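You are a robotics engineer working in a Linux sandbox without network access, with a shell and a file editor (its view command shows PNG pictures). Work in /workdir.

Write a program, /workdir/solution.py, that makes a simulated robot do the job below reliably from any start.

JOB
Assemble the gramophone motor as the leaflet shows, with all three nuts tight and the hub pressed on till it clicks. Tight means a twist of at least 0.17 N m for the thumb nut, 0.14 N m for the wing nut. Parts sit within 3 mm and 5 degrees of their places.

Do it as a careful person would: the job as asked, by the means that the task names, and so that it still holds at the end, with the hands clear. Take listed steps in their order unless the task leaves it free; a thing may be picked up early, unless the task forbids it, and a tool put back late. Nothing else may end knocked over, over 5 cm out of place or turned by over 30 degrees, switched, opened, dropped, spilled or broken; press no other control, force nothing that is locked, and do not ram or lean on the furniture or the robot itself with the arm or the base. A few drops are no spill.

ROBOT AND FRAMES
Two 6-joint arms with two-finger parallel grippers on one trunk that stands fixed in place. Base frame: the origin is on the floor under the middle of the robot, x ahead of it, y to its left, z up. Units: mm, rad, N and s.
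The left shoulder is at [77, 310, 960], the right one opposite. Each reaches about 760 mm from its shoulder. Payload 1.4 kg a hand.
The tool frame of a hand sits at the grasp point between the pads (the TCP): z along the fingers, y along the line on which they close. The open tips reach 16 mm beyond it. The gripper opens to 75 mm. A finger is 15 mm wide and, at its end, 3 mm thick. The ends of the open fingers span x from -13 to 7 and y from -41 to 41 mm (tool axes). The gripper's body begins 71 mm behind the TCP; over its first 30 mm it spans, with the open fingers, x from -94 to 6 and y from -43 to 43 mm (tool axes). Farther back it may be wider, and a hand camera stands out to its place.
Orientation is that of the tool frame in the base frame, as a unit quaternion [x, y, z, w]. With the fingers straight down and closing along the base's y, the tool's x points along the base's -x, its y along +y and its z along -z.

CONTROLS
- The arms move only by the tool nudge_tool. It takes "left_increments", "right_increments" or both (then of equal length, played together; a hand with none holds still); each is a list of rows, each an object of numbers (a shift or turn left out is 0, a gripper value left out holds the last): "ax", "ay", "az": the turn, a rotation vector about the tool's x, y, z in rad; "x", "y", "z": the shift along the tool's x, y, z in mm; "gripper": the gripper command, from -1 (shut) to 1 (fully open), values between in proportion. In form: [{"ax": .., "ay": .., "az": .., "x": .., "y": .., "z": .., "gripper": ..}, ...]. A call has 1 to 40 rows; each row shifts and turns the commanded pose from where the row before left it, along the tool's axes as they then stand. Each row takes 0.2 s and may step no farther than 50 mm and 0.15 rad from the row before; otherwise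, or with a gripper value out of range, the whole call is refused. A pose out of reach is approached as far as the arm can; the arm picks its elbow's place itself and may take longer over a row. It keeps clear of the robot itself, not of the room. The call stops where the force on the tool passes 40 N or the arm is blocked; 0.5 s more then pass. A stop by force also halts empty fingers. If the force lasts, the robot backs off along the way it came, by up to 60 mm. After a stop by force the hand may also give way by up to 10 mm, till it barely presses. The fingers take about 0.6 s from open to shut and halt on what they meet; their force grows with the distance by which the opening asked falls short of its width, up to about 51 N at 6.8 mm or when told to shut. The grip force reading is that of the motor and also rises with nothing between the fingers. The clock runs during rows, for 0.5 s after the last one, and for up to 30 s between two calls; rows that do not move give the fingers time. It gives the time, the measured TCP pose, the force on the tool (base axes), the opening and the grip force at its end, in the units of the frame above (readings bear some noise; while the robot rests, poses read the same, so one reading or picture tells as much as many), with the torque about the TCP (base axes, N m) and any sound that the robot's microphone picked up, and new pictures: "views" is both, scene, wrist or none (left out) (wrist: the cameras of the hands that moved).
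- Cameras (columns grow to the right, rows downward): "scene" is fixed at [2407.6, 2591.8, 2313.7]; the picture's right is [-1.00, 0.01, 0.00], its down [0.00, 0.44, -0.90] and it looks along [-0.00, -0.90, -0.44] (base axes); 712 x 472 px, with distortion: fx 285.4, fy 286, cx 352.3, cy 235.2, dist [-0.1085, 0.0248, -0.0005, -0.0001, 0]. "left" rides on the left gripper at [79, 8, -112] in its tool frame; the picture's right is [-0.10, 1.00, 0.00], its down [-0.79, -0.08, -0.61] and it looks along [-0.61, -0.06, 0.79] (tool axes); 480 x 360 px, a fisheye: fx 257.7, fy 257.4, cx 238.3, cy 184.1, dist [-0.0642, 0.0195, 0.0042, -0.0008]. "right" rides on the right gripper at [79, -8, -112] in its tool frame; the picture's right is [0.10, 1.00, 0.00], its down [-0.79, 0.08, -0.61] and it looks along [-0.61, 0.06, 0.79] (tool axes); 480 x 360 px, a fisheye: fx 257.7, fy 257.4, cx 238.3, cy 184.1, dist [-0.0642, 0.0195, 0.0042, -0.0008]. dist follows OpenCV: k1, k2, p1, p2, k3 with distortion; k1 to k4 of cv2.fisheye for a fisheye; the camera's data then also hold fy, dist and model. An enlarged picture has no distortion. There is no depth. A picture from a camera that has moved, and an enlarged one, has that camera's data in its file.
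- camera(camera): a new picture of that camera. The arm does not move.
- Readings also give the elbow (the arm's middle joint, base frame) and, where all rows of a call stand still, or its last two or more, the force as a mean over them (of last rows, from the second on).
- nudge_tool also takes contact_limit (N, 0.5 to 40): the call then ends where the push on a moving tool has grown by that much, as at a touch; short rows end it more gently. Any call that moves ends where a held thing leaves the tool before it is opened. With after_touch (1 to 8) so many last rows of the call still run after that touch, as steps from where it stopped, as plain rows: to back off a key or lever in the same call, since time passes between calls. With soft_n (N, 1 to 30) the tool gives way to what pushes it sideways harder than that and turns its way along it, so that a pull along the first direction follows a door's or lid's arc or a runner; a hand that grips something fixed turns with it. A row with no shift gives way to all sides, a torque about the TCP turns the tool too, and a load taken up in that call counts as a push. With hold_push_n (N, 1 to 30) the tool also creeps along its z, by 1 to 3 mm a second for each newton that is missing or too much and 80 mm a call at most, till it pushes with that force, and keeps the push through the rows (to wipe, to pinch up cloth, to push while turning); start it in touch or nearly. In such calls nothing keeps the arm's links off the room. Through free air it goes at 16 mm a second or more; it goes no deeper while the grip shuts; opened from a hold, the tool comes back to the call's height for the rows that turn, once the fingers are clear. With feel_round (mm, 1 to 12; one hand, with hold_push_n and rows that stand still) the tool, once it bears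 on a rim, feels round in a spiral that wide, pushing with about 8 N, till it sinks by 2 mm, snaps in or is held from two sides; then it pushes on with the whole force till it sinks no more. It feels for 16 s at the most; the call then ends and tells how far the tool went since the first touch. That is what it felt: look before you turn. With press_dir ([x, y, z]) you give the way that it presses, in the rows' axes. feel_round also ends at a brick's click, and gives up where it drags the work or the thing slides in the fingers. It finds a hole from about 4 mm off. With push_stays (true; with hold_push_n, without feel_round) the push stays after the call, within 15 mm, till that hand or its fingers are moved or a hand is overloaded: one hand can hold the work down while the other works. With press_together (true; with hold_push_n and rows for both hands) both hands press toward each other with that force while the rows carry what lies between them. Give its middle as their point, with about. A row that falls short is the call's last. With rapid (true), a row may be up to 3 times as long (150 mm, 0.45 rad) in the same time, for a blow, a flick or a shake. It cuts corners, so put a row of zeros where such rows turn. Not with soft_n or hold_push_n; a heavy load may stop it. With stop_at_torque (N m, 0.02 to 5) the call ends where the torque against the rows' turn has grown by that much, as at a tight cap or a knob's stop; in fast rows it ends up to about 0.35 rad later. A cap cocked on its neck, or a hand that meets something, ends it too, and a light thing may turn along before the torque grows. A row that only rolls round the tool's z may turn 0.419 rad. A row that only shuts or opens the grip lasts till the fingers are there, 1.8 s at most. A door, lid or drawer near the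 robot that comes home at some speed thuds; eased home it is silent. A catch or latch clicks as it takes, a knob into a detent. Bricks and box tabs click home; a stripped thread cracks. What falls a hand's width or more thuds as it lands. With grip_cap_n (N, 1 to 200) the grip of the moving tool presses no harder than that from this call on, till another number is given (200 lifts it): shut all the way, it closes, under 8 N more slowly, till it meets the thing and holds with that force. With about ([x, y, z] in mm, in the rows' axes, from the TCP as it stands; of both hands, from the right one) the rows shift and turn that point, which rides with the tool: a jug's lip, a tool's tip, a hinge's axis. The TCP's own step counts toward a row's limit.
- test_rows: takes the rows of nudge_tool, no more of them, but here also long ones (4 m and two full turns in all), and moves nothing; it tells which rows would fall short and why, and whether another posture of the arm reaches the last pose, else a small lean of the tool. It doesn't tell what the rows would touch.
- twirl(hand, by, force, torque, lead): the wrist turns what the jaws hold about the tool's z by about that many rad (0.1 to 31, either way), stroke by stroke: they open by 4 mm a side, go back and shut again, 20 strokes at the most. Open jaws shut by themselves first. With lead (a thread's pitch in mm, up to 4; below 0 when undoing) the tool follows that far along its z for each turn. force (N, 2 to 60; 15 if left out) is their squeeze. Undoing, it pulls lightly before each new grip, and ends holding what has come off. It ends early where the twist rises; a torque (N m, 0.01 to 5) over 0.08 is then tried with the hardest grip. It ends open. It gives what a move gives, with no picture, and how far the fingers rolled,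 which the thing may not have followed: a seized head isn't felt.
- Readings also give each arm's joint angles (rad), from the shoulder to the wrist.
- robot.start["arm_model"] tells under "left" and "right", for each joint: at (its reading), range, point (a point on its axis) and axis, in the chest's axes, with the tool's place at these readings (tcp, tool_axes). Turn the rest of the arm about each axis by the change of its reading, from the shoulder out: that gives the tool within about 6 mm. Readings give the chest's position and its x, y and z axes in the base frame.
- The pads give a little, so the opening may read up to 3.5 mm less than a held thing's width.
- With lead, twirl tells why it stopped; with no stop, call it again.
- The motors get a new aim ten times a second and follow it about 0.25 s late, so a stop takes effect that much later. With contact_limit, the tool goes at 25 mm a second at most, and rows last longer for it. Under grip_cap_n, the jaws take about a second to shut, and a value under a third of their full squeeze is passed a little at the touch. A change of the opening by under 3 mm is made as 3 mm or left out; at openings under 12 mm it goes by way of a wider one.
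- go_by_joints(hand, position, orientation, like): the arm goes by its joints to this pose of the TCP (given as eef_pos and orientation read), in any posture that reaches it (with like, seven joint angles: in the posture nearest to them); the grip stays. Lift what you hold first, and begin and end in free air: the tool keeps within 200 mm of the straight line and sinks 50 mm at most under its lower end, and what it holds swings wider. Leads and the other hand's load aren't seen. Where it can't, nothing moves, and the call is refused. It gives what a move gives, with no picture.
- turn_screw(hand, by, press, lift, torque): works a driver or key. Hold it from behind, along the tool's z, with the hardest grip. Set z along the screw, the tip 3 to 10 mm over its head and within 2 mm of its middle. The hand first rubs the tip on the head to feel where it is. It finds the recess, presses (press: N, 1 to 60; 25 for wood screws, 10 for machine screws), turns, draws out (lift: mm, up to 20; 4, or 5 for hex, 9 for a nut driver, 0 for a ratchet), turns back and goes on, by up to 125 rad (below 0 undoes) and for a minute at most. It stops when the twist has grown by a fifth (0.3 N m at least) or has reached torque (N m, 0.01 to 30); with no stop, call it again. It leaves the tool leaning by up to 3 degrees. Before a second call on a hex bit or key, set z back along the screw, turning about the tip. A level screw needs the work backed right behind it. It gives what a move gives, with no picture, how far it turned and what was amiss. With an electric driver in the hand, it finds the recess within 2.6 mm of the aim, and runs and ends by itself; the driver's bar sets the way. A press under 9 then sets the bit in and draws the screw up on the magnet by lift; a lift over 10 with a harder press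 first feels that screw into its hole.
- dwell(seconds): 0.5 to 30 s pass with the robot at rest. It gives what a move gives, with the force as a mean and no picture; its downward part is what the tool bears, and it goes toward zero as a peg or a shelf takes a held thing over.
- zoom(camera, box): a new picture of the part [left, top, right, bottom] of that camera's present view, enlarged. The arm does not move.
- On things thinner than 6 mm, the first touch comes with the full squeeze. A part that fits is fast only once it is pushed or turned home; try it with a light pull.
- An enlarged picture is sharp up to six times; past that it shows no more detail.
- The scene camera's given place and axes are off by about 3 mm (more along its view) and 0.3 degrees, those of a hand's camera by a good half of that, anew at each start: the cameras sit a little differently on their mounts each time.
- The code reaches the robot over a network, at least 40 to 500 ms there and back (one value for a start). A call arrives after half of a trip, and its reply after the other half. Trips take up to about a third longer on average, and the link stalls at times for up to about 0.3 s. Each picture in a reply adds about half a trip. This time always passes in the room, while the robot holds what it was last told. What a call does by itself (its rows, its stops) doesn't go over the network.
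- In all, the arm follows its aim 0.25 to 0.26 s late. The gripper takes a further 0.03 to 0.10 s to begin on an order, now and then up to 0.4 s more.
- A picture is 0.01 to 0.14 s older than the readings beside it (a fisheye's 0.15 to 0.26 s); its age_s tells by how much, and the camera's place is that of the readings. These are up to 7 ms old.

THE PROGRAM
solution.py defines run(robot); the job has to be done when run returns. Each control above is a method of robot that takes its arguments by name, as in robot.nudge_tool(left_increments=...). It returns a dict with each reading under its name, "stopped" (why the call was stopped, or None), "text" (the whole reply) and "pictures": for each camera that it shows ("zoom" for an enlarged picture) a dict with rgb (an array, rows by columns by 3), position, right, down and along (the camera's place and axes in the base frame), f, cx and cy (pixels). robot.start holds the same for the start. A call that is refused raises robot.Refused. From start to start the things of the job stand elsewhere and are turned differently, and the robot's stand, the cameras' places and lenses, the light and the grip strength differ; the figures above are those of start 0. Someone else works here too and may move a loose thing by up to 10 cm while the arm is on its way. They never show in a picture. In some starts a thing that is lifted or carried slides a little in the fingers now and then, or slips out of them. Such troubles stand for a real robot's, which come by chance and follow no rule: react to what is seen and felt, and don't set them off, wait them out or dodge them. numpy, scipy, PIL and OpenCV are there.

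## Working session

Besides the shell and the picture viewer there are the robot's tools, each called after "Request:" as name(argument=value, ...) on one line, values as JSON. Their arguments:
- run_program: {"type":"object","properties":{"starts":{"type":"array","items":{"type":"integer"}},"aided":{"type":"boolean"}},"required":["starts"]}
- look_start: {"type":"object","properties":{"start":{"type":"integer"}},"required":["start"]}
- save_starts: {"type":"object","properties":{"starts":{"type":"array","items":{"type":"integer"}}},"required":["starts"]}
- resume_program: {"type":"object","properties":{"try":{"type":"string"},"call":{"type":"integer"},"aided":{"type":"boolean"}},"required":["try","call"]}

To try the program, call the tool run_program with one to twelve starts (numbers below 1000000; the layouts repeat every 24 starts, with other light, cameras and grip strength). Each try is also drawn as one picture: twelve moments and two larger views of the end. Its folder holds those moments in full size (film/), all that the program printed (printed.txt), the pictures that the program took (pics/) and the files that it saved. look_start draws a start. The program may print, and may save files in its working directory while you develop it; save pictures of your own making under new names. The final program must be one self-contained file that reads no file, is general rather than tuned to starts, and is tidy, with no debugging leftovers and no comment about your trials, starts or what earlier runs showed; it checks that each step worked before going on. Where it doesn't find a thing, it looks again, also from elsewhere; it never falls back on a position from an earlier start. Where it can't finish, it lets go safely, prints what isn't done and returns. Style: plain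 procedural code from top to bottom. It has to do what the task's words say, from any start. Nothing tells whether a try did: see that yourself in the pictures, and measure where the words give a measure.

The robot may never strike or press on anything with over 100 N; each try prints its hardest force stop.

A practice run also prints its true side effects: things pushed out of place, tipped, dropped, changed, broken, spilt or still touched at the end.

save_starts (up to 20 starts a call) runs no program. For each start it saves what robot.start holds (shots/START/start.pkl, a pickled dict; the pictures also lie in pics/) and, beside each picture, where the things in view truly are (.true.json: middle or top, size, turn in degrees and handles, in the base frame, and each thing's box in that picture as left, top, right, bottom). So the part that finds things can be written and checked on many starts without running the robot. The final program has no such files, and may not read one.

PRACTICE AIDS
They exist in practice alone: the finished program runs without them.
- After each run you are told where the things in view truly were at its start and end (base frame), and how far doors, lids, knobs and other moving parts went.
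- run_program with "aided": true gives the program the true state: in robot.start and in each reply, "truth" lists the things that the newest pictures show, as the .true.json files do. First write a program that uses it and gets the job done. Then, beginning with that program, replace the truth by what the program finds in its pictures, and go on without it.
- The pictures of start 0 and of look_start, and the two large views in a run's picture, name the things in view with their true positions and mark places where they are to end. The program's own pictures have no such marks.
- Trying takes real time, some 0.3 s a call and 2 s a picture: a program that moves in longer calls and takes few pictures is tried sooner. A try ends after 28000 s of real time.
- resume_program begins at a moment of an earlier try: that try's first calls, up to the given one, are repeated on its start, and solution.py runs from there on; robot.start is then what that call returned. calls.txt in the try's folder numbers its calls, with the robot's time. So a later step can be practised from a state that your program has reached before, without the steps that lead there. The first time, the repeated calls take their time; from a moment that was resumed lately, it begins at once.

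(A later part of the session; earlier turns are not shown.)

```bash
cd /workdir && cat src/40_arm.py src/50_survey.py
```

```text
# ---------------------------------------------------------------- the hands

FULL_GAP = 75.0
FINGER = [(16, -6.5, 3), (-12, -32, 8), (-40, -67, 20), (-48, -88, 24), (-57, -88, 26)]   # z, back x, thickness
FINGER_FRONT, TIP = 6.0, 16.0
STIFFNESS = np.array([80e3, 80e3, 80e3, 10e3, 10e3, 10e3])     # of the joints, N mm per rad


class Stuck(Exception):
    """The job cannot be carried on."""


class Slipped(Exception):
    """The held part has left the fingers."""


def finger_slice(z, back, thickness, gap, side):
    return oblong(back, FINGER_FRONT, side * gap / 2, side * (gap / 2 + thickness), z)


def make_hand(gap):
    """The hand as its own camera sees it, in the tool's frame; its edges are the fingers' outlines."""
    m = solid()
    for side in (1, -1):
        slices = [finger_slice(z, back - 1, thickness + 1.5, gap - 0.6, side) for z, back, thickness in FINGER]
        add_hull(m, np.vstack(slices[:2]))
        add_hull(m, np.vstack(slices[1:]))
    add_hull(m, np.vstack([oblong(-94, 8, -70, 70, z) for z in (-56, -200)]))
    return m


def make_finger_outlines(gap):
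    m = solid()
    inner = [(6, 0.3, 16), (-6.5, 0.3, 16), (-32, 1.5, -12), (-50, 3.4, -28.6)]
    outer = [(6, 3.0, 15), (6, 8.0, -12), (6, 13.6, -25), (6, 19.75, -40)]
    for side in (1, -1):
        for line, way in ((inner, -side), (outer, side)):
            points = (np.array(line) + [0, gap / 2, 0]) * [1, side, 1]
            m.lumps.append(points)
                add_line(m, a, b, (1, 0, 0), (1, 0, 0), bright=(0, way, 0))
    return m


def box_skin(low, high, spacing):
    axes = [np.linspace(a, b, int(np.ceil((b - a) / spacing)) + 1) for a, b in zip(low, high)]
    points = np.stack(np.meshgrid(*axes), -1).reshape(-1, 3)
    return points[((points == low) | (points == high)).any(1)]


@lru_cache(maxsize=200)
def hand_points(gap):
    """Points all over the hand, in the tool's frame."""
    z, back, thickness = np.array(FINGER)[::-1].T
    points = []
    for level in np.r_[16:-12:-2.0, -12:-58:-4.0]:
        corners = finger_slice(level, np.interp(level, z, back), np.interp(level, z, thickness), gap, 1)
        for a, b in zip(corners, np.roll(corners, -1, 0)):
            points.append(np.linspace(a, b, int(np.linalg.norm(b - a) / 3.5) + 1, endpoint=False))
    half_width = max(48, gap / 2 + 26)
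    body = box_skin((-94, -half_width, -102), (8, half_width, -60), 6.5)
    camera = apply(pose(rot([0, -0.66, 0]), (87, 0, -122)), box_skin((-14, -22, -14), (14, 22, 14), 6.5))
    strut = box_skin((8, -12, -138), (75, 12, -120), 8)
    wrist = box_skin((-80, -36, -230), (-8, 36, -110), 18)
    fingers = np.vstack(points)
    return np.vstack([fingers, fingers * [1, -1, 1], body[body[:, 2] > -102], camera, strut, wrist])


def note_reading(reply):
    job.reading = reply
    job.clicked |= any(sound in str(reply.get('heard')) for sound in ('snap', 'click'))
    job.read_poses = {hand: pose(forward(hand, np.delete(reply[hand + '_joint angles'], 2))[:3, :3],
                                 reply[hand + '_eef_pos']) for hand in HANDS}


def reading_joints(hand):
    return backward(hand, job.read_poses[hand])


def gap_of(hand):
    return job.reading[hand + '_finger_gap']


def camera_pose(picture):
    u, _, vt = np.linalg.svd(np.array([picture['right'], picture['down'], picture['along']], float).T)
    return pose(u @ vt, picture['position'])


# ---------------------------------------------------------------- where the hands truly are
# The motors' readings are off by degrees. Every sight of the bed goes into one estimate of the
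# robot's place and, for each arm, of its joints' offsets and sag, its shoulder and its camera.

OFFSET, SAG, SHOULDER, MOUNT = slice(0, 6), slice(6, 12), slice(12, 18), slice(18, 24)
BASE_SPREAD = np.r_[200, 200, 50, 0.04, 0.04, 0.3]
ARM_SPREAD = np.r_[0.015, 0.02, 0.02, 0.04, 0.04, 0.05, 1e-4, 0.01, 0.01, 0.01, 0.01, 1e-4,
                   1.5, 1.5, 1.5, 0.003, 0.003, 0.003, 0.4, 0.4, 0.4, 0.004, 0.004, 0.004]
ARM_SHARE = {'left': np.r_[0:6, 6:30], 'right': np.r_[0:6, 30:54]}
SIGHT_NOISE = np.diag(np.square([0.6, 0.6, 0.6, 0.002, 0.002, 0.004]))


def joint_errors(q, errors):
    a, b, c = q[1], q[1] + q[2] - ELBOW_BEND, q[1] + q[2] + q[3]
    levers = np.array([0, np.sin(a) + np.sin(b) - 1, np.sin(b) - 1, np.sin(c), np.cos(c) * np.cos(q[4]), 0])
    return errors[OFFSET] + errors[SAG] * levers


def arm_base(hand, x):
    """The frame of an arm's readings in the bed's frame."""
    return twist(x[:6]) @ job.first_guess @ twist(x[6:][SHOULDER], shoulder(hand))


def true_pose(hand, q, x):
    return arm_base(hand, x) @ forward(hand, q + joint_errors(q, x[6:]))


def true_camera(hand, q, x):
    return true_pose(hand, q, x) @ twist(x[6:][MOUNT]) @ job.mounts[hand]


def estimate(hand):
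    return job.errors[ARM_SHARE[hand]]


def tool_pose(hand):
    return true_pose(hand, reading_joints(hand), estimate(hand))


def mount_of(hand):
    return twist(estimate(hand)[6:][MOUNT]) @ job.mounts[hand]


def joints_for(hand, T):
    """The joint readings at which the tool is truly at T."""
    q, errors = backward(hand, inv(job.bases[hand]) @ T), estimate(hand)[6:]
    return q - joint_errors(q - errors[OFFSET], errors)


def room_in_joints(q):
    """How far the joints are from their limits; a nearly straight elbow counts as a limit."""
    return min((q - JOINT_LOW).min(), (JOINT_HIGH - q).min(), (q[2] - ELBOW_BEND - 0.2) / 3)


def update_estimate(rounds):
    belief = 1 / np.r_[BASE_SPREAD, ARM_SPREAD, ARM_SPREAD] ** 2
    for _ in range(rounds):
        info, pull = np.diag(belief), -belief * job.errors
        for hand, q, camera, pivot, weight in job.sights:
            x = estimate(hand)
            miss = untwist(true_camera(hand, q, x) @ inv(camera), pivot)
            J = np.array([untwist(true_camera(hand, q, x + dx) @ inv(camera), pivot) - miss
                          for dx in 1e-5 * np.eye(len(x))]).T / 1e-5
            weight = weight / (1 + (miss @ weight @ miss) / 16) ** min(len(job.sights) / 6, 1)
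            info[np.ix_(ARM_SHARE[hand], ARM_SHARE[hand])] += J.T @ weight @ J
            pull[ARM_SHARE[hand]] -= J.T @ weight @ miss
        job.errors = job.errors + np.linalg.solve(info, pull)
    job.bases = {hand: arm_base(hand, estimate(hand)) for hand in HANDS}


def note_sight(view, bed_fit, rounds=1):
    """Takes in where a picture showed the bed."""
    weight = np.linalg.inv(np.linalg.inv(bed_fit.info / 10 + 1e-6 * np.eye(6)) + SIGHT_NOISE)
    back = inv(bed_fit.pose)
    job.sights.append((view.hand, view.joints, back @ view.camera, apply(back, bed_fit.pivot), weight))
    update_estimate(rounds)


# ---------------------------------------------------------------- pictures

def hand_view(hand, picture, rgb, f, centre):
    job.read_poses[hand] = camera_pose(picture) @ inv(job.lenses[hand]['mount'])
    view = make_view(rgb, f, centre, tool_pose(hand) @ mount_of(hand))
    view.hand, view.joints, view.tool = hand, reading_joints(hand), tool_pose(hand)
    view.blockers = [(make_hand(gap_of(hand)), view.tool)]
    return view


def in_tool_frame(view):
    back = inv(view.tool)
    return SimpleNamespace(**{**vars(view), 'camera': back @ view.camera,
                              'blockers': [(m, back @ T) for m, T in view.blockers]})


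def fisheye_pixels(hand, directions):
    lens = job.lenses[hand]
    off_axis = np.hypot(directions[..., 0], directions[..., 1]) + 1e-9
    angle = np.arctan2(off_axis, directions[..., 2])
    bent = angle * np.polyval([*lens['dist'][3::-1], 1], angle ** 2)
    return (bent / off_axis)[..., None] * directions[..., :2] * lens['f'] + [lens['cx'], lens['cy']]


def wide_look(hand):
    """The whole picture of a hand's camera, straightened."""
    picture = job.robot.camera(camera=hand)['pictures'][hand]
    f, centre = 330.0, (560.0, 300.0)
    u, v = np.meshgrid(np.arange(1120.0), np.arange(520.0))
    source = fisheye_pixels(hand, np.dstack([u - centre[0], v - centre[1], np.full(u.shape, f)]))
    rgb = cv2.remap(picture['rgb'], source.astype(np.float32), None, cv2.INTER_CUBIC, borderMode=cv2.BORDER_REPLICATE)
    view = hand_view(hand, picture, rgb, f, centre)
    from_middle = source - (239.5, 179.5)
    view.keep *= (abs(from_middle) < (238, 178)).all(2) & (np.linalg.norm(from_middle, axis=2) < 262)
    return view


def look(hand, point, width):
    """An enlarged picture, about width mm across, around a point."""
    target = apply(inv(tool_pose(hand) @ mount_of(hand)), point)
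    half = np.clip(130 * width / np.linalg.norm(target), 35, 150)
    u, v = np.clip(fisheye_pixels(hand, target), half, np.array([480, 360]) - half)
    box = [int(round(edge)) for edge in (u - half, v - half, u + half, v + half)]
    picture = job.robot.zoom(camera=hand, box=box)['pictures']['zoom']
    return hand_view(hand, picture, picture['rgb'], picture['f'], (picture['cx'], picture['cy']))


# ---------------------------------------------------------------- keeping clear of things

CELL, CORNER, CELLS = 1.5, np.array([-330.0, -750.0]), (570, 1000)


def cells_of(points):
    return np.clip(np.round((points[..., :2] - CORNER) / CELL).astype(int), 0, np.array(CELLS) - 1)


def standing_things(without=()):
    """All things whose place is known, as (solid, pose)."""
    return [(thing.solid, thing.pose) for name, thing in job.things.items()
            if thing.pose is not None and name not in without]


def relief(things, margin):
    """A map of how high the things rise, widened by the margin or, if that is below zero, narrowed."""
    heights = np.full(CELLS, TABLE_TOP, np.float32)
    lumps = [apply(T, corners) for m, T in things for corners in m.lumps]
    for corners in sorted(lumps, key=lambda corners: corners[:, 2].max()):
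        rim = cv2.convexHull(np.round((corners[:, 1::-1] - CORNER[::-1]) / CELL * 8).astype(np.int32))
        cv2.fillConvexPoly(heights, rim, float(corners[:, 2].max()), cv2.LINE_8, 3)
    size = 2 * int(round(abs(margin) / CELL)) + 1
    disc = cv2.getStructuringElement(cv2.MORPH_ELLIPSE, (size, size))
    return cv2.dilate(heights, disc) if margin > 0 else cv2.erode(heights, disc)


def level_under(heights, points):
    cells = cells_of(points)
    return heights[cells[..., 0], cells[..., 1]]


def clearance(heights, points):
    return (points[..., 2] - level_under(heights, points)).min(-1)


def near_trunk(hand, T, points):
    """Tells whether the robot would keep its hand from a pose, to spare its own trunk."""
    return apply(forward(hand, joints_for(hand, T)), points)[:, 0].min() < 166


# ---------------------------------------------------------------- moving

def row_between(A, B):
    step = untwist(inv(A) @ B)
    return dict(zip(('x', 'y', 'z', 'ax', 'ay', 'az'), map(float, step.round(7))))


def blend(A, B, share):
    turn = rotvec(A[:3, :3].T @ B[:3, :3])
    return pose(A[:3, :3] @ rot(share * turn), A[:3, 3] + share * (B[:3, 3] - A[:3, 3]))


def paced(poses, stride):
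    """Poses along a path, at most stride mm and a row's turn apart, closer at both ends."""
    steps = np.array([untwist(inv(A) @ B) for A, B in zip(poses, poses[1:])])
    lengths = np.maximum(np.linalg.norm(steps[:, :3], axis=1) / stride, np.linalg.norm(steps[:, 3:], axis=1) / 0.145)
    marks = np.r_[0, np.cumsum(lengths + 1e-9)]
    count = int(np.ceil(marks[-1] + 1))
    paces = np.ones(count)
    paces[[0, -1]] = 0.5
    places = np.interp(np.cumsum(paces) / paces.sum() * marks[-1], marks, np.arange(len(marks)))
    starts = np.minimum(places.astype(int), len(poses) - 2)
    return [blend(poses[i], poses[i + 1], place - i) for i, place in zip(starts, places)]


def send(hand, aims, gap=None, **options):
    """Leads the commanded pose through the aims, in the robot's frame. Gives why it stopped, or None."""
    aims = [within_limits(hand, A) for A in aims]
    for first in range(0, len(aims), 40):
        batch = [job.aims[hand]] + aims[first:first + 40]
        rows = [row_between(A, B) for A, B in zip(batch, batch[1:])]
        if gap is not None:
            rows[0]['gripper'] = float(np.clip(2 * gap / FULL_GAP - 1, -1, 1))
        note_reading(job.robot.nudge_tool(**{hand + '_increments': rows}, **options))
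        job.aims[hand] = batch[-1]
        if job.reading['stopped']:
            job.aims[hand] = job.read_poses[hand]
        if job.held is not None and (gap_of(job.held.hand) < job.held.gap - 3 or 'left the tool' in str(job.reading['stopped'])):
            raise Slipped(f'the {job.held.name} slipped out')
        if job.reading['stopped']:
            return job.reading['stopped']
    return None


def aim_for(hand, T, push=0.0):
    """The command under which the soft arm, with what it holds, rests at T and pushes down so hard."""
    q, point = joints_for(hand, T), np.array([0, 0, TIP])
    if job.held is not None and job.held.hand == hand:
        thing = job.things[job.held.name]
        point, push = middle_of(thing.solid, job.held.pose), push - thing.weight
    heights = np.array([apply(forward(hand, q + dq), point)[2] for dq in np.vstack([np.zeros(6), 1e-5 * np.eye(6)])])
    return forward(hand, q - push * (heights[1:] - heights[0]) / 1e-5 / STIFFNESS)


def glide(hand, poses, stride=45.0, gap=None, push=0.0, **options):
    """Takes the tool along straight lines through poses in the bed's frame; at the last it pushes down."""
    aims = [aim_for(hand, T) for T in poses] + ([aim_for(hand, poses[-1], push)] if push else [])
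    return send(hand, paced([job.aims[hand]] + aims, stride), gap, **options)


def miss_of(hand, goal):
    """The shift and the turn that would take the tool to the goal."""
    T = tool_pose(hand)
    return untwist(goal @ inv(T), T[:3, 3])


def steps_between(A, B, stride):
    step = untwist(inv(A) @ B)
    count = int(np.ceil(np.linalg.norm(step[:3]) / stride + np.linalg.norm(step[3:]) / 0.1))
    return [blend(A, B, (i + 1) / count) for i in range(count)]


def steer(hand, goal, drop=0.0, push=0.0, stride=4.0, gain=0.65, **options):
    """Makes up for most of the way that the tool lies off the goal, and lowers it by drop on top.
    Then it pushes down harder than before by push."""
    R, A = job.bases[hand][:3, :3].T, job.aims[hand]
    step = gain * miss_of(hand, goal) - np.r_[drop * UP, 0, 0, 0]
    B = twist(np.r_[R @ step[:3], R @ step[3:]], A[:3, 3]) @ A
    C = aim_for(hand, goal, push) @ inv(aim_for(hand, goal)) @ B
    return send(hand, steps_between(A, B, stride) + (steps_between(B, C, stride) if push else []), **options)


def level_with(hand, goal):
    """The goal at the tool's present height."""
    return shift(0, 0, -miss_of(hand, goal)[2]) @ goal


def set_gap(hand, gap, **options):
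    send(hand, [job.aims[hand]], gap, **options)


def drawn_in(hand, T):
    """The pose, moved toward the shoulder till the arm reaches it, and turned as the wrist allows."""
    inward = unit((apply(job.bases[hand], shoulder(hand)) - T[:3, 3]) * [1, 1, 0])
    for _ in range(50):
        q = joints_for(hand, T)
        if room_in_joints(q) > 0.01:
            break
        if q[2] < ELBOW_BEND + 0.25:
            T = pose(p=5 * inward) @ T
        else:
            T = pose(true_pose(hand, np.clip(q, JOINT_LOW + 0.04, JOINT_HIGH - 0.04), estimate(hand))[:3, :3], T[:3, 3])
    return T


def route(hand, start, goal, points, heights, headroom=18.0):
    """Poses from start to goal: even in the joints, and arched over whatever stands between."""
    q0, q1 = joints_for(hand, start), joints_for(hand, drawn_in(hand, goal))
    count = int(max(np.linalg.norm(goal[:3, 3] - start[:3, 3]) / 15, abs(q1 - q0).max() / 0.1)) + 2
    poses = [true_pose(hand, q, estimate(hand)) for q in np.linspace(q0, q1, count)]
    for _ in range(3):
        levels = np.array([T[2, 3] + max(0, headroom - clearance(heights, apply(T, points))) for T in poses])
        arch = np.minimum(np.maximum.accumulate(levels), np.maximum.accumulate(levels[::-1])[::-1])
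        arch = np.max([level - 12 * abs(np.arange(count) - i) for i, level in enumerate(arch)], axis=0)
        poses = [drawn_in(hand, shift(0, 0, level - T[2, 3]) @ T) for T, level in zip(poses, arch)]
    return poses + [drawn_in(hand, goal)]


def carried_points(hand):
    points = hand_points(gap_of(hand))
    if job.held is not None and job.held.hand == hand:
        skin = job.things[job.held.name].solid.edges[::6, POINT]
        points = np.vstack([points, apply(job.held.pose, skin), apply(job.held.pose, corners_of(job.things[job.held.name].solid))])
    return points


def go(hand, goal, gap=None):
    """Takes the hand over all things to a pose. Where it meets something, it goes on higher up."""
    points = np.vstack([carried_points(hand), hand_points(gap_of(hand) if gap is None else gap)])
    heights = np.maximum(relief(standing_things(), 15), BOARD_TOP + 15)
    for extra in (0, 40, 80):
        poses = route(hand, tool_pose(hand), goal, points, heights + extra)
        stopped = glide(hand, poses, 45.0 if job.held is None and not extra else 30.0, gap)
        if not stopped and np.linalg.norm(miss_of(hand, poses[-1])[:3]) < 25:
            return
        job.aims[hand] = aim_for(hand, tool_pose(hand))
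    raise Stuck(f'the {hand} arm is held up on its way')


def travel(hand, goal, gap=None):
    """Takes the hand to a pose, after getting the other hand out of the way."""
    for other in HANDS:
        if other != hand:
            park(other)
    job.parked[hand] = False
    go(hand, goal, gap)


def park(hand):
    if not job.parked[hand]:
        go(hand, job.bases[hand] @ pose(downward(0, 0), (260, 420 * HANDS[hand], 990)))
        job.parked[hand] = True

# ---------------------------------------------------------------- getting to know the bench

def assembly():
    """The bed with what has been built on it."""
    return joined([(thing.solid, thing.pose) for thing in job.things.values() if thing.fixed])


def best_fit(views, m, poses, spread, **options):
    return max((fit(views, m, T, spread, **options) for T in poses), key=lambda result: result.score)


def fit_fingers(hand):
    """Finds how the camera sits on the hand, from where it sees the open fingers."""
    view = in_tool_frame(look(hand, apply(tool_pose(hand), (0, 0, -4)), 135))
    view.blockers = []
    outlines, eye = make_finger_outlines(gap_of(hand)), view.camera[:3, 3]
    result = fit([view], outlines, sweep(view, outlines, [np.eye(4)], 7, 0.5)[0], (2, 2, 2, 0.003, 0.003, 0.003),
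                 pivot=eye, search=1.5, prior=np.eye(4))
    if result.score > 0.5:
        job.mounts[hand] = inv(result.pose) @ job.mounts[hand]
    return result.score > 0.5


def sight_bed(hand, doubt):
    """Looks at the bed from where the hand is; doubt is how many mm it may seem to be off."""
    bed, middle = assembly(), np.array([0.0, 0.0, 30.0])
    view = look(hand, middle, 270 + doubt)
    eye, turn = view.camera[:3, 3], doubt / 400
    guesses = [twist(np.r_[unit(middle - eye) * depth, 0, 0, yaw], middle)
               for depth in np.linspace(-1, 1, 3) * doubt / 3 for yaw in np.linspace(-turn, turn, 5)]
    result = best_fit([view], bed, sweep(view, bed, guesses, doubt + 3, 1.2)[:3], (20, 20, 20, 0.1, 0.1, 0.1),
                      pivot=middle, search=2.5)
    result = fit([view], bed, result.pose, (20, 20, 20, 0.1, 0.1, 0.1), pivot=middle, search=1.5)
    if result.score > 0.45:
        note_sight(view, result, rounds=3)
    return result.score > 0.45


def find_bed(hand):
    """Looks over the bench from one place after another till the bed is seen."""
    bed, side = assembly(), HANDS[hand]
    for x, y, yaw in ((380, 90, -0.3), (360, -10, -0.5), (380, 220, 0), (300, 90, 0), (420, 130, -1.2)):
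        glide(hand, [job.bases[hand] @ pose(downward(yaw * side, 0.15), (x, y * side, 990))], gap=FULL_GAP)
        view = wide_look(hand)
        ahead = view.tool[:3, 3] * [1, 1, 0] + [60, 0, 0]
        guesses = [pose(p=ahead + [0, across, height]) @ spin(yaw)
                   for across in (-130, 0, 130) for height in (-20, 0, 20) for yaw in np.arange(-16, 17, 4) * DEG]
        found = [sweep(view, bed, guesses[i:i + 27], 130, 2.0)[:3] for i in (0, 27, 54)]
        result = best_fit([view], bed, sum(found, []), (20, 20, 20, 0.08, 0.08, 0.08), search=5)
        if result.score > 0.35:
            before = list(job.sights), job.errors
            note_sight(view, result, rounds=4)
            if sight_bed(hand, 12) and fit_fingers(hand):
                return
            job.sights, job.errors = before
            update_estimate(0)
    raise Stuck('the motor bed was not found')


def viewpoint(hand, target, yaw, lean, distance):
    """The pose from which the camera sees the target, distance mm away and just short of the fingertips."""
    R = downward(yaw, lean)
    mount = mount_of(hand)
    return pose(R, target - R @ (mount[:3, 3] + distance * unit([0, 0, 45] - mount[:3, 3])))


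def look_from(hand, goal):
    """Takes the empty hand to a pose, or to one as near as it reaches that is well over all things."""
    room = clearance(relief(standing_things(), 15), apply(drawn_in(hand, goal), hand_points(FULL_GAP)))
    travel(hand, shift(0, 0, max(0, 20 - room)) @ goal, gap=FULL_GAP)


def look_over(hand, x, y, turn=0.0, distance=290):
    """Takes the camera to where it sees the bench around a point, as steeply as the arm reaches."""
    point = np.array([x, y, BOARD_TOP])
    goals = [viewpoint(hand, point, bearing(hand, point) + turn, lean, distance) for lean in np.arange(-15, 46, 5) * DEG]
    look_from(hand, next((goal for goal in goals if room_in_joints(joints_for(hand, goal)) > 0.03), goals[-1]))


def bearing(hand, point):
    x, y, _ = point - apply(job.bases[hand], shoulder(hand))
    return np.arctan2(y, x)


def calibrate(hand):
    """Looks at the bed with the wrist turned many ways, to learn the arm's errors."""
    for other in HANDS:
        if other != hand:
            park(other)
    find_bed(hand)
    middle, side, seen = np.array([0.0, 0.0, 30.0]), HANDS[hand], 0
    for turn, lean, distance, doubt in ((50, 20, 330, 40), (90, 10, 320, 30), (45, 45, 300, 20), (0, 0, 310, 15),
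                                        (-10, 40, 280, 12), (-55, 25, 290, 12), (-90, 15, 300, 12)):
        look_from(hand, viewpoint(hand, middle, bearing(hand, middle) + turn * side * DEG, lean * DEG, distance))
        seen += sight_bed(hand, doubt)
    if seen < 4:
        raise Stuck(f'the {hand} camera does not show the bed well enough')
```

```bash
cd /workdir && cat src/55_finding.py
```

```text
# ---------------------------------------------------------------- finding things

BENCH = (-182.0, 330.0, -480.0, 480.0)
LOOKOUTS = [(65, -260), (-110, -230), (-110, -30), (140, 80), (170, 280), (10, 270), (-110, 220), (-110, 30),
            (-90, -370), (-90, 370), (140, -90), (200, -330), (90, 400)]
PLATES = ('board', 'bed', 'peg board', 'bridge rest', 'bridge')      # a part may fall on top of these
SURE, LIKELY, POSSIBLE = 0.42, 0.24, 0.15                            # merits of a fit


def find_stand(name):
    """Finds the leaflet, the peg board or the bridge's rest, with the parts that are on it."""
    stand = job.things[name]
    group = joined([(stand.solid, np.eye(4))] + [(job.things[part].solid, T) for part, T in stand.load.items()])
    x, y, level = stand.region
    guesses = [shift(x + dx, y + dy, level) @ spin(yaw) for dx in (-70, 0, 70) for dy in (-70, 0, 70)
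               for yaw in np.arange(-15, 16, 3) * DEG]
    for turn, dx, dy in ((0, 0, 0), (0.5, -40, 0), (-0.5, 0, 60), (0, -60, -60)):
        look_over(stand.hand, stand.lookout[0] + dx, stand.lookout[1] + dy, turn, stand.lookout[2])
        view = wide_look(stand.hand)
        spread, blockers = (20, 20, 3, 0.01, 0.01, 0.1), [(assembly(), np.eye(4))]
        found = [grounded_at(view, T, level) for T in sweep(view, group, guesses, 50, 2.5, blockers)[:6]]
        result = best_fit([view], group, found, spread, search=6, blockers=blockers)
        result = fit([view], group, grounded_at(view, result.pose, level), spread, search=3, blockers=blockers)
        if result.score > 0.4:
            stand.pose = grounded_at(view, result.pose, level)
            for part, T in stand.load.items():
                job.things[part].pose = stand.pose @ T
            return True
    return False


def grounded_at(view, T, level):
    """The upright pose on a level that looks most like T."""
    return pose(p=on_level(view, project(view, T[:3, 3]), level)) @ spin(heading(T))


def known_shapes(margin, without=(), plates=True):
    """The things whose place is known, swollen by a margin; with their flat tops or without."""
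    shapes = []
    for name, thing in job.things.items():
        if thing.pose is not None and name not in ('board', *without):
            m = swollen(thing.solid, margin)
            m.hulls = m.hulls[1:] if name in PLATES and not plates else m.hulls
            shapes.append((m, thing.pose))
    return shapes


def odd_spots(view, on_plates):
    """Places on the bench that show edges of more than one direction and are not a known thing's,
    the plainest first."""
    step = 2.0
    grid = np.stack(np.meshgrid(np.arange(*BENCH[:2], step), np.arange(*BENCH[2:], step), BOARD_TOP, indexing='ij'), -1)[:, :, 0]
    pixels = project(view, grid).astype(np.float32)
    free = (np.linalg.norm(grid - view.camera[:3, 3], axis=2) < 430) & (cv2.remap(view.keep, pixels, None, cv2.INTER_NEAREST) > 0)
    free[free] = in_sight(view, grid[free], known_shapes(3, plates=not on_plates))
    free = cv2.erode(free.astype(np.uint8), np.ones((5, 5)))
    plan = cv2.remap(np.log(view.smooth + 30), pixels, None, cv2.INTER_LINEAR)
    gx, gy = (cv2.Sobel(plan, -1, dx, 1 - dx, scale=0.125) * free[..., None] for dx in (1, 0))
    xx, xy, yy = (cv2.GaussianBlur(product.sum(2), (0, 0), 4) for product in (gx * gx, gx * gy, gy * gy))
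    odd = np.sqrt(np.maximum((xx + yy) / 2 - np.hypot((xx - yy) / 2, xy), 0))
    peaks = (odd == cv2.dilate(odd, np.ones((13, 13)))) & (odd > 0.07)
    corners = np.vstack([on_level(view, project(view, apply(T, corners_of(m))), BOARD_TOP) for m, T in standing_things()])
    apart = np.linalg.norm(grid[peaks][:, None] - corners, axis=2).min(1)
    return grid[peaks][np.argsort(-odd[peaks] * np.clip(apart / 20, 0.3, 1))]


def floors_for(names):
    """Two reliefs of the other things: a part that lies on them keeps over the first and meets the second."""
    return [relief(standing_things(['unexplored', *names]), margin) for margin in (-7, 4)]


def way_to_floor(m, T, ray, floors):
    """How far the solid has to move along the ray to neither stick in the floor nor hang over it."""
    steps = np.arange(-60, 60, 0.5)
    points = apply(T, np.vstack([corners_of(m), m.edges[::8, POINT]])) + steps[:, None, None] * ray
    steps = steps[(clearance(floors[0], points) > -0.3) & (clearance(floors[1], points) < 0.3)]
    return min(steps, key=abs, default=60.0)


def nearest_like(thing, A, B):
    """Of the poses in which a part looks as at A, the one that is turned least from B."""
    A = max((A @ like for like in thing.likes), key=lambda T: np.trace(T[:3, :3].T @ B[:3, :3]))
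    return pose(turn_onto(B[:3, 2], A[:3, 2]) @ B[:3, :3], A[:3, 3]) if is_round(thing) else A


def alike(thing, A, B, distance, angle):
    if np.linalg.norm(middle_of(thing.solid, A) - middle_of(thing.solid, B)) > distance:
        return False
    return np.linalg.norm(untwist(nearest_like(thing, A, B) @ inv(B))[3:]) < angle


def candidates(view, name, middle, any_way, floors):
    """Poses around a point in which the part's outline suits the picture: as it was last seen and as
    it lies on a level floor or, with any_way, tipped over a step and turned any way."""
    thing, blockers, found = job.things[name], blockers_of(name), []
    m, ray, size = thing.solid, unit(middle - view.camera[:3, 3]), size_of(thing.solid)

    def add(turns, count, **options):
        poses = [pose(R, middle - middle_of(m, pose(R))) for R in turns]
        poses = sweep(view, m, poses, 14 + size / 3, size / 55, blockers, **options)
        found.extend(islice((T for T in poses if not any(alike(thing, T, other, 5, 0.25) for other in found)), count))

    if not any_way:
        if thing.pose is not None:
            add([thing.pose[:3, :3]], 1)
        for side, _ in rests(name):
            count = 1 if is_round(thing) and abs(side[2]) > 0.99 else int(max(36, size / 2))
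            add([rot(2 * np.pi * i / count * UP) @ turn_onto(side, -UP) for i in range(count)], 1)
        return found
    around = spokes(np.arange(24) * np.pi / 12)
    uphill = level_under(floors[1], middle + (size / 3 + 14) * around) @ around
    if is_round(thing) and np.linalg.norm(uphill) > 10:
        for flat in (0, np.pi):
            add([rot((flat + tilt) * unit(np.cross(uphill, UP))) for tilt in np.arange(10, 70, 4) * DEG], 2)
    if is_round(thing):
        sides = spokes(np.arange(0.1, np.pi, 0.17))[:, [1, 2, 0]]
    else:
        levels = (np.arange(120) + 0.5) / 60 - 1
        sides = spokes(np.arange(120) * 2.4) * np.sqrt(1 - levels ** 2)[:, None] + np.outer(levels, UP)
    add([turn_onto(side, -ray) for side in sides], 3 if is_round(thing) else 5, rolls=np.arange(30) * np.pi / 15)
    return found


def rested(view, name, T, floors):
    """Fits of a part near the pose T: as it is, and settled on a side. The merit counts how likely it lies so."""
    thing, blockers, results = job.things[name], blockers_of(name), []
    m, middle, side = thing.solid, middle_of(thing.solid, T), settled(thing, -T[2, :3])
    ray, uneven = unit(middle - view.camera[:3, 3]), np.ptp(level_under(floors[1], apply(T, corners_of(m)))) > 5
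    ways = [(T, 0.15, -0.05 if uneven else -0.2)]
    if angle_between(side, -T[2, :3]) < 0.5:
        flat = turned(T, turn_onto(T[:3, :3] @ side, -UP), middle)
        shaky = not any(slant > 0 and same_side(thing, side, rest) for rest, slant in rests(name))
        ways.append((flat, 0.01, -0.08 * shaky) if abs(side[2]) > 0.99 else (flat, 0.03, -0.02 - 0.08 * shaky))
    for start, tilt, bonus in ways:
        result = fit([view], m, start, (8, 8, 8, tilt, tilt, 0.2), search=1.5, blockers=blockers)
        step = way_to_floor(m, result.pose, ray, floors)
        result.pose, result.name = pose(p=np.clip(0.6 * step, -5, 5) * ray) @ result.pose, name
        result.merit = result.score + bonus - 0.03 * (T[2, 2] < -0.5) - (step / 45) ** 2
        results.append(result)
    return results


def recognise(view, names, spot):
    """The best fit of any of the named parts that lies at the spot, or None.
    A fit counts for less where it leaves edges close around it unexplained."""
    eye, floors, results = view.camera[:3, 3], floors_for(names), []
    coarse = np.indices(np.array(view.keep.shape[::-1]) // 4).reshape(2, -1).T * 4 + 1.5
    clear = in_sight(view, on_level(view, coarse, TABLE_TOP - 5), known_shapes(2, names, plates=False))
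    view.keep = view.keep * cv2.resize(clear.reshape(view.keep.shape[1] // 4, -1).T.astype(np.float32), view.keep.shape[::-1])
    view, pixels = without_lines(view, max(42, *(job.things[name].longest + 12 for name in names)) / pixel_size(view, spot))
    marks = on_level(view, pixels, TABLE_TOP - 5)
    marks = marks[in_sight(view, marks, known_shapes(4, names))]
    sight_line = on_level(view, project(view, spot), np.arange(min(eye[2] - 60, 120), TABLE_TOP, -1.0)[:, None])
    for any_way in (False, True):
        for name in names:
            m = job.things[name].solid
            middle = sight_line[np.argmax(sight_line[:, 2] - level_under(floors[0], sight_line) < min(size_of(m) / 6, 15))]
            for T in candidates(view, name, middle, any_way, floors):
                rough = fit([view], m, T, (10, 10, 8, 0.3, 0.3, 0.3), search=size_of(m) / 25, blockers=blockers_of(name))
                for result in rested(view, name, rough.pose, floors) if rough.score > 0.2 else []:
                    back = inv(result.pose)
                    inner, outer = (hidden(swollen(m, by), apply(back, eye), apply(back, marks)) for by in (3.5, 14))
                    result.merit -= 0.6 * (outer & ~inner).sum() / (outer.sum() + 20)
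                    result.middle = middle_of(m, result.pose)
                    if not any(touches(other, apply(inv(at), [result.middle]), 2) for other, at in known_shapes(0, names)):
                        results.append(result)
        if any(result.merit > SURE + 0.06 for result in results):
            break
    return max(results, key=lambda result: result.merit, default=None)


def identify(hand, names, spot):
    """Looks closely at a spot. Gives the fit of the named part that may lie there, or None."""
    result = recognise(look(hand, spot, max(size_of(job.things[name].solid) for name in names) + 45), names, spot)
    return result if result is not None and result.merit > POSSIBLE else None


def nearer_hand(x, y):
    return min(HANDS, key=lambda hand: np.hypot(*apply(job.bases[hand], shoulder(hand))[:2] - (x, y)))


def second_look(names, point, turn):
    """Looks at a point from close by, turned so far from the arm's direction. Gives what is seen, or None."""
    hand = nearer_hand(*point[:2])
    look_over(hand, *point[:2], turn * HANDS[hand], 200)
    result = identify(hand, names, point)
    return result if result is not None and result.merit > LIKELY else None


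def search(names, lookouts, on_plates):
    """Looks for loose parts from one lookout after another, and then from other sides. What is not
    plain at first sight is looked at again."""
    for turn, distance in ((0, 290), (0.7, 250), (-0.7, 250)):
        looked_at = np.zeros((0, 3))
        for x, y in lookouts:
            hand, doubts = nearer_hand(x, y), []
            look_over(hand, x, y, turn, distance)
            view = wide_look(hand)
            for spot in odd_spots(view, on_plates)[:8]:
                fresh = (np.linalg.norm(looked_at - spot, axis=1) < 14).sum() < 2
                if unknown(names) and fresh and in_sight(view, spot[None], known_shapes(8, plates=not on_plates))[0]:
                    looked_at, result = np.vstack([looked_at, spot]), identify(hand, unknown(names), spot)
                    if result is not None and result.merit > SURE:
                        job.things[result.name].pose = result.pose
                    elif result is not None and all(np.linalg.norm(result.middle - other.middle) > 15 for other in doubts):
                        doubts.append(result)
            for doubt in sorted(doubts, key=lambda doubt: -doubt.merit):
                if unknown(names) and not any(touches(m, apply(inv(T), [doubt.middle]), 2) for m, T in known_shapes(0)):
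                    result = second_look(unknown(names), doubt.middle, 0.6 - turn)
                    if result is not None and (result.merit > SURE or np.linalg.norm(result.middle - doubt.middle) < 15):
                        job.things[result.name].pose = result.pose
            if not unknown(names):
                return
    raise Stuck('not found: ' + ', '.join(unknown(names)))


def unknown(names):
    return [name for name in names if job.things[name].pose is None]


def stand_of(name):
    return next((stand for stand in job.stands if name in job.things[stand].load), None)


def find_again(name, point):
    """Finds a part that is missed, beginning around the point where it was last known to be."""
    thing, stand = job.things[name], stand_of(name)
    if stand is not None:
        before = job.things[stand].pose
        if find_stand(stand) and np.linalg.norm(untwist(inv(before) @ job.things[stand].pose) * [1, 1, 1, 0, 0, 100]) > 12:
            return
        del job.things[stand].load[name]
    thing.pose = None
    around = [point[:2] + way for way in ((0, 0), (-70, 0), (0, 80), (0, -80))]
    search([name], around + sorted(LOOKOUTS, key=lambda place: np.linalg.norm(place - point[:2])), on_plates=True)


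def look_again(name, turn):
    """Makes sure of how a part lies, from another side."""
    thing = job.things[name]
    middle = middle_of(thing.solid, thing.pose)
    result = second_look([name], middle, turn)
    if result is None:
        find_again(name, middle)
    else:
        thing.pose = result.pose


def survey():
    """Learns the arms' errors and where everything lies."""
    for hand in HANDS:
        calibrate(hand)
        for name in job.stands:
            if job.things[name].hand == hand and not find_stand(name):
                raise Stuck(f'the {name} was not found')
    search(unknown(job.parts), LOOKOUTS, on_plates=False)
    del job.things['unexplored']
    left, right = job.things['left thumb nut'], job.things['right thumb nut']
    left.pose, right.pose = sorted([left.pose, right.pose], key=lambda T: -T[1, 3])
```

```bash
cd /workdir && cat src/60_grips.py
```

```text
# ---------------------------------------------------------------- the parts, and how they can be held

ANY_TURN = [spin(angle) for angle in np.arange(24) * np.pi / 12]
LEAN_STEP, LEAN_STEPS = 5 * DEG, 72


def part(m, weight, seat, rise, grips, likes=ANY_TURN, thread=0.0, tight=0.0):
    """seat is where it belongs and rise how far above that it meets its post. likes are the motions that
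    leave it the same. A nut slides down till thread mm over its seat, and is tightened to tight N m."""
    longest = np.ptp(corners_of(m), axis=0)[2 if len(likes) > 1 else 1:].max()
    centre = np.average([lump.mean(0) for lump in m.lumps], 0, [ConvexHull(lump).volume for lump in m.lumps])
    planes = ConvexHull(corners_of(m) - centre).equations
    return SimpleNamespace(solid=m, pose=None, fixed=False, weight=weight, seat=seat, rise=rise, grips=grips,
                           likes=likes, thread=thread, tight=tight, longest=longest, centre=centre, failures=[],
                           faces=planes[:, :3] / -planes[:, 3:])


def is_round(thing):
    return len(thing.likes) > 2


def round_grip(level, width, bite, cost=0.0):
    """bite is how far the tips reach past the grip's centre."""
    return [SimpleNamespace(centre=(0, 0, level), turn=np.eye(3), width=width, bite=bite, cost=cost)]


def flat_grip(centre, closing, width, bite, cost=0.0):
    """closing names the part's axis along which the fingers close."""
    axis = np.eye(3)['xyz'.index(closing)]
    return [SimpleNamespace(centre=centre, turn=turn_onto((0, 1, 0), way * axis), width=width, bite=bite, cost=cost)
            for way in (1, -1)]


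def make_parts():
    """The parts in the leaflet's order."""
    pillar, nut, one_way = round_grip(46, 16, 14), round_grip(9, 23.4, 6), [np.eye(4)]
    either_end = ANY_TURN + [pose(rot([np.pi, 0, 0]), (0, 0, 62)) @ T for T in ANY_TURN]
    return {
        'barrel': part(make_barrel(), 3.6, shift(0, ARBOR, WASHER_TOP), 87, round_grip(24, 58, 8) + round_grip(2, 72, 6, 3)),
        'spindle': part(make_spindle(), 0.5, shift(0, BUSH, PLATE_TOP), 20,
                        round_grip(74, 6.9, 14) + round_grip(42, 17, 5, 1.5)),
        'second wheel': part(make_second_wheel(), 1.4, shift(0, WHEEL_POST, WASHER_TOP), 67,
                             round_grip(50, 17.7, 6) + round_grip(18, 12.6, 6, 1.5) + round_grip(38, 55, 6, 2)),
        'governor': part(make_governor(), 0.75, shift(0, GOVERNOR_POST, WASHER_TOP), 67,
                         round_grip(54, 32, 9) + round_grip(8, 10, 5, 1.5)),
        'brake': part(make_brake(), 0.5, shift(BRAKE_X, np.mean(BRAKE_PINS), PLATE_TOP), 9,
                      flat_grip((-2, 0, 47), 'y', 13.6, 11) + flat_grip((0.5, 0, 32), 'x', 12.6, 6, 1.5), one_way),
        'left pillar': part(make_pillar(), 0.75, shift(0, STUD, PLATE_TOP), 87, pillar, either_end),
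        'right pillar': part(make_pillar(), 0.75, shift(0, -STUD, PLATE_TOP), 87, pillar, either_end),
        'bridge': part(make_bridge(), 2.0, shift(0, 0, BRIDGE_LEVEL), 28, flat_grip((0, 0, 4), 'x', 40, 7), one_way),
        'left thumb nut': part(make_thumb_nut(), 0.3, shift(0, STUD, BRIDGE_TOP), 17, nut, thread=6, tight=0.3),
        'right thumb nut': part(make_thumb_nut(), 0.3, shift(0, -STUD, BRIDGE_TOP), 17, nut, thread=6, tight=0.3),
        'pawl': part(make_pawl(), 0.1, shift(*PAWL_PIN, BRIDGE_TOP) @ spin(167 * DEG), 11,
                     flat_grip((1, 0, 6), 'y', 10.9, 4) + flat_grip((7.5, 0, 5), 'x', 26, 4, 1)
                     + flat_grip((14, 0.5, 6), 'y', 7, 4, 2.5) + flat_grip((1, 0, 5), 'z', 10, 3, 2)
                     + flat_grip((13, 0.5, 5), 'z', 10, 3, 2), one_way),
        'ratchet': part(make_ratchet(), 0.4, shift(0, ARBOR, BRIDGE_TOP), 19, round_grip(5, 37.5, 4)),
        'wing nut': part(make_wing_nut(), 0.2, shift(0, ARBOR, BRIDGE_TOP + 8), 11,
                         flat_grip((0, 0, 14), 'y', 41.8, 7) + flat_grip((5.5, 0, 5.75), 'z', 11.5, 3, 2),
                         [spin(0), spin(np.pi)], thread=6, tight=0.25),
        'hub': part(make_hub(), 0.8, shift(0, BUSH, 94), 12, round_grip(17, 48, 7) + round_grip(5, 21.6, 4, 1.5)),
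    }


def make_stands():
    """What else stands on the bench: in which region, which hand looks for it from where, and what is on it."""
    def stand(m, region, hand, lookout, load):
        return SimpleNamespace(solid=m, pose=None, fixed=False, region=region, hand=hand, lookout=lookout, load=load)

    return {'bridge rest': stand(make_bridge_rest(), (0, 270, BOARD_TOP), 'left', (10, 270, 290), {'bridge': shift(0, 0, 10)}),
            'leaflet': stand(make_leaflet(), (220, 0, TABLE_TOP), 'left', (400, 60, 450), {}),
            'peg board': stand(make_peg_board(), (50, -270, BOARD_TOP), 'right', (65, -260, 290),
                               {name: shift(x, y, 8) for name, (x, y) in PEGS.items()})}


def settled(thing, side):
    """The side on which a part comes to rest when it is let go with the given side down."""
    for _ in range(12):
        side = unit(thing.faces[(thing.faces @ side).argmax()])
    return side


def same_side(thing, a, b):
    if is_round(thing):
        return any(abs(angle_between(T[:3, :3] @ a, UP) - angle_between(b, UP)) < 0.1 for T in thing.likes[::24])
    return any(angle_between(T[:3, :3] @ a, b) < 0.35 for T in thing.likes)


@lru_cache(maxsize=None)
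def rests(name):
    """The sides on which a part lies firmly, each with the slant, in steps, from which it falls back onto it."""
    thing, found = job.things[name], []
    for face in thing.faces[np.argsort(-np.linalg.norm(thing.faces, axis=1))]:
        side = settled(thing, face)
        if not any(same_side(thing, side, other) for other, _ in found):
            around = spokes(np.arange(8) * np.pi / 4) @ turn_onto(UP, side).T
            firm = [all(same_side(thing, settled(thing, rot(axis * (steps + 1.5) * LEAN_STEP) @ side), side) for axis in around)
                    for steps in range(7)]
            found.append((side, (firm + [False]).index(False) - 1))
    return [(side, slant) for side, slant in found if slant >= 0]


def grip_pose(grip, lean, bite):
    """The tool's pose in the part's frame; lean counts in steps."""
    return pose(grip.turn @ downward(0, lean * LEAN_STEP), grip.centre) @ shift(0, 0, bite - TIP)


def touches(m, points, margin):
    x, y, radius, z0, z1 = m.rods.T
    inside = ((np.hypot(points[:, :1] - x, points[:, 1:2] - y) < radius + margin)
              & (points[:, 2:] > z0 - margin) & (points[:, 2:] < z1 + margin)).any()
    return inside or any(((points @ planes[:, :3].T + planes[:, 3]) < margin).all(1).any() for planes in m.hulls)


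@lru_cache(maxsize=None)
def own_grips(name):
    """The (grip, lean) in which the hand keeps clear of the part itself, with the tool's pose."""
    thing = job.things[name]
    every = [(number, lean, grip_pose(grip, lean, grip.bite)) for number, grip in enumerate(thing.grips)
             for lean in range(LEAN_STEPS)]
    return [(number, lean, G) for number, lean, G in every
            if not touches(thing.solid, apply(G, hand_points(thing.grips[number].width + 3)), 0.5)]


def reliefs(name):
    """The relief of all but one part: with a narrow margin, and with a comfortable one."""
    return [relief(standing_things([name]), margin) for margin in (2, 7)]


def headroom(T, points, heights):
    """How high the hand is over the things; only its tips may come close."""
    return clearance(heights, apply(T, points) - np.outer(np.clip((TIP - 4 - points[:, 2]) / 4, 0, 4), UP))


def strain(hand, T, rise, weight):
    """How awkward it is for the arm to carry a weight up and down from a pose; infinite if it cannot."""
    low = joints_for(hand, T)
    if room_in_joints(low) < 0.03:
        return np.inf
    high = joints_for(hand, shift(0, 0, rise) @ T)
    room = min(room_in_joints(low), room_in_joints(high), JOINT_HIGH[3] - high[3] - 0.02 * weight)
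    if room < 0.03:
        return np.inf
    return 0.08 / room + 0.15 * low[5] ** 2 + 0.5 * (low[4] - np.pi / 2) ** 2


def ways_to_hold(name, poses, rise, slack, maps, most_slant=0.6, hands=HANDS):
    """For each (hand, grip, lean), the easiest way to hold the part at one of the poses, with the
    fingers slack mm wider than it and the line on which they close nearly level."""
    thing, ways, ups = job.things[name], {}, np.array([T[2, :3] for T in poses])
    for number, lean, G in own_grips(name):
        grip = thing.grips[number]
        points = hand_points(min(grip.width + slack, FULL_GAP))
        tip_slopes, slants, steepnesses = (-ups @ G[:3, :3]).T
        for i in np.flatnonzero((steepnesses > np.cos(68 * DEG)) & (abs(slants) < most_slant)):
            costs = {hand: strain(hand, poses[i] @ G, rise, thing.weight) for hand in hands}
            if min(costs.values()) == np.inf:
                continue
            lift = max(0, 0.5 - headroom(poses[i] @ G, points, maps[0]))
            if lift > grip.bite * steepnesses[i] + 6 * abs(tip_slopes[i]) - 2.5:
                continue
            tool = shift(0, 0, lift) @ poses[i] @ G
            cost = (grip.cost + 4 * (1 - steepnesses[i]) + 8 * max(0, tip_slopes[i] - 0.65) + abs(slants[i]) + 0.15 * lift
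                    + np.clip(-headroom(tool, points, maps[1]) / 4, 0, 1)
                    + sum(np.linalg.norm(untwist(inv(failed) @ tool) / [30, 30, 30, 0.4, 0.4, 0.4]) < 1 for failed in thing.failures))
            for hand in hands:
                key = hand, number, lean
                if cost + costs[hand] < (ways[key].cost if key in ways else np.inf) and not near_trunk(hand, tool, points):
                    ways[key] = SimpleNamespace(cost=cost + costs[hand], pose=poses[i], up=tool[2, :3], lift=lift, rest=None)
    return ways


def best_move(name, picks, puts):
    """The cheapest grip that suits both ends, or None."""
    shared = [key for key in picks if key in puts]
    if not shared:
        return None
    hand, number, lean = key = min(shared, key=lambda key: picks[key].cost + puts[key].cost)
    pick, put, grip = picks[key], puts[key], job.things[name].grips[number]
    away = pick.lift * pick.up + max(0, put.lift - pick.lift * pick.up @ put.up) * put.up
    return SimpleNamespace(hand=hand, cost=pick.cost + put.cost, start=pick.pose, goal=put.pose, rest=put.rest,
                           grip=grip_pose(grip, lean, grip.bite) @ pose(p=away), centre=grip.centre,
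                           width=grip.width, bite=grip.bite)


def poses_like(thing, T):
    """The poses in which a part lies as at T; those of a round part include some with a level y axis."""
    if is_round(thing):
        x, y, z = T[:3, 2]
        T = pose(rot(np.arctan2(y, x) * UP) @ rot([0, np.arctan2(np.hypot(x, y), z), 0]), T[:3, 3])
    return [T @ like for like in thing.likes]


def seat_poses(thing):
    return [thing.seat @ turn for turn in (ANY_TURN if len(thing.likes) > 1 else thing.likes)]


def lowered(m, T, level):
    """The pose, moved up or down till the solid stands on that level."""
    return shift(0, 0, level - apply(T, corners_of(m))[:, 2].min()) @ T


def free_spots(radius, heights):
    """Roomy places on the board: one between the arms, and one before the left and the right arm."""
    room = cv2.distanceTransform((abs(heights - BOARD_TOP) < 1).astype(np.uint8), cv2.DIST_L2, 5) * CELL - radius
    places = np.indices(CELLS).transpose(1, 2, 0) * CELL + CORNER
    spots = []
    for y in (0, 260, -260):
        worth = np.minimum(room, 45) - 0.25 * np.linalg.norm(places - apply(job.bases['left'], (370, y, 750))[:2], axis=2)
        spots.append(places[np.unravel_index(np.where(room > 6, worth, worth - 1000).argmax(), CELLS)])
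    return spots


def stops_for(name, maps):
    """Where and how the part could be set down on the way to be gripped anew: the ways to hold it
    there, and by how many steps it may be set down aslant."""
    thing, stops = job.things[name], []
    for (x, y), hands in zip(free_spots(size_of(thing.solid) / 3, maps[0]), (HANDS, ['left'], ['right'])):
        for side, slant in rests(name):
            T = pose(turn_onto(side, -UP))
            T = lowered(thing.solid, pose(p=-middle_of(thing.solid, T)) @ T, BOARD_TOP)
            for turn in ANY_TURN[::24 if is_round(thing) and abs(side[2]) > 0.99 else 2]:
                poses = poses_like(thing, shift(x, y, 0) @ turn @ T)
                stops.append((ways_to_hold(name, poses, 45, 12, maps, 0.2, hands), slant))
    return stops


def with_set_downs(name, puts, stops):
    """Adds to the ways of putting the part those that set it down at a stop from which it can go on."""
    thing, more = job.things[name], dict(puts)
    for ways, most in stops:
        onward = best_move(name, ways, puts)
        for (hand, number, lean), way in ways.items() if onward else ():
            grip = thing.grips[number]
            for slant in range(-most, most + 1):
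                key = hand, number, (lean + slant) % LEAN_STEPS
                cost = way.cost + onward.cost + 2 + 2 / (most + 1) + 0.2 * abs(slant) + 2 * (slant / (most + 1)) ** 2
                if key not in more or cost < more[key].cost:
                    T = way.pose @ grip_pose(grip, lean, TIP) @ inv(grip_pose(grip, lean + slant, TIP))
                    more[key] = SimpleNamespace(cost=cost, pose=T, up=way.up, lift=way.lift, rest=way.pose)
    return more


def on_floor(name, T):
    """The pose, moved up or down till the part lies on what is under it."""
    return shift(0, 0, np.clip(way_to_floor(job.things[name].solid, T, UP, floors_for([name])), -15, 15)) @ T


def plan_move(name):
    """The next move that brings the part nearer to its seat: straight there, or to a stop on the way."""
    thing, maps = job.things[name], reliefs(name)
    picks = ways_to_hold(name, poses_like(thing, thing.pose if is_raised(name) else on_floor(name, thing.pose)), 45, 12, maps)
    puts = ways_to_hold(name, seat_poses(thing), thing.rise + 14, 8, maps)
    move = best_move(name, picks, puts)
    if picks and (move is None or move.cost > 5):
        stops = stops_for(name, maps)
        for _ in range(4):
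            puts = with_set_downs(name, puts, stops)
        move = best_move(name, picks, puts)
    return move


def ways_to_drag(name, maps):
    """Level shifts that take a part over free ground to where it can be gripped, the best first."""
    thing, ways = job.things[name], []
    corners = apply(thing.pose, corners_of(thing.solid))
    for length, direction in product((15, 30, 55), spokes(np.arange(8) * np.pi / 4)):
        path = corners + np.linspace(8, length, 8)[:, None, None] * direction
        if path[..., 0].min() > BENCH[0] and level_under(maps[0], path).max() < corners[:, 2].min() + 4:
            there = on_floor(name, pose(p=length * direction) @ thing.pose)
            picks = ways_to_hold(name, poses_like(thing, there), 45, 12, maps)
            ways += [(min(pick.cost for pick in picks.values()) + length / 100, length * direction)] if picks else []
    return [way for _, way in sorted(ways, key=lambda way: way[0])]


def plan_drag(name):
    """How the shut fingertips can bear on a part and draw it to a better place, or None."""
    thing, maps, points, plans = job.things[name], reliefs(name), hand_points(0.0), []
    top, tips = apply(thing.pose, thing.centre), points[points[:, 2] == TIP]
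    top[2] = level_under(relief([(thing.solid, thing.pose)], 2), top)
    for way in ways_to_drag(name, maps):
        for hand, turn, lean, roll in product(HANDS, np.linspace(-1.2, 1.2, 5), (0, 0.35, 0.6, 0.75, 0.9), (0, -1.2, 1.2)):
            R = downward(bearing(hand, top) + turn, lean) @ rot([0, 0, roll])
            lowest = tips[tips @ R[2] < (tips @ R[2]).min() + 0.5].mean(0)
            ends = [pose(R, top - 2 * unit(way) - R @ lowest + share * way) for share in (0, 1)]
            cost = max(strain(hand, T, 35, 0) for T in ends) + 2 * lean
            if cost < np.inf and all(headroom(T, points, maps[0]) > 0 and not near_trunk(hand, T, points) for T in ends):
                plans.append(SimpleNamespace(cost=cost, hand=hand, tool=ends[0], way=way))
        if plans:
            break
    return min(plans, key=lambda plan: plan.cost, default=None)
```

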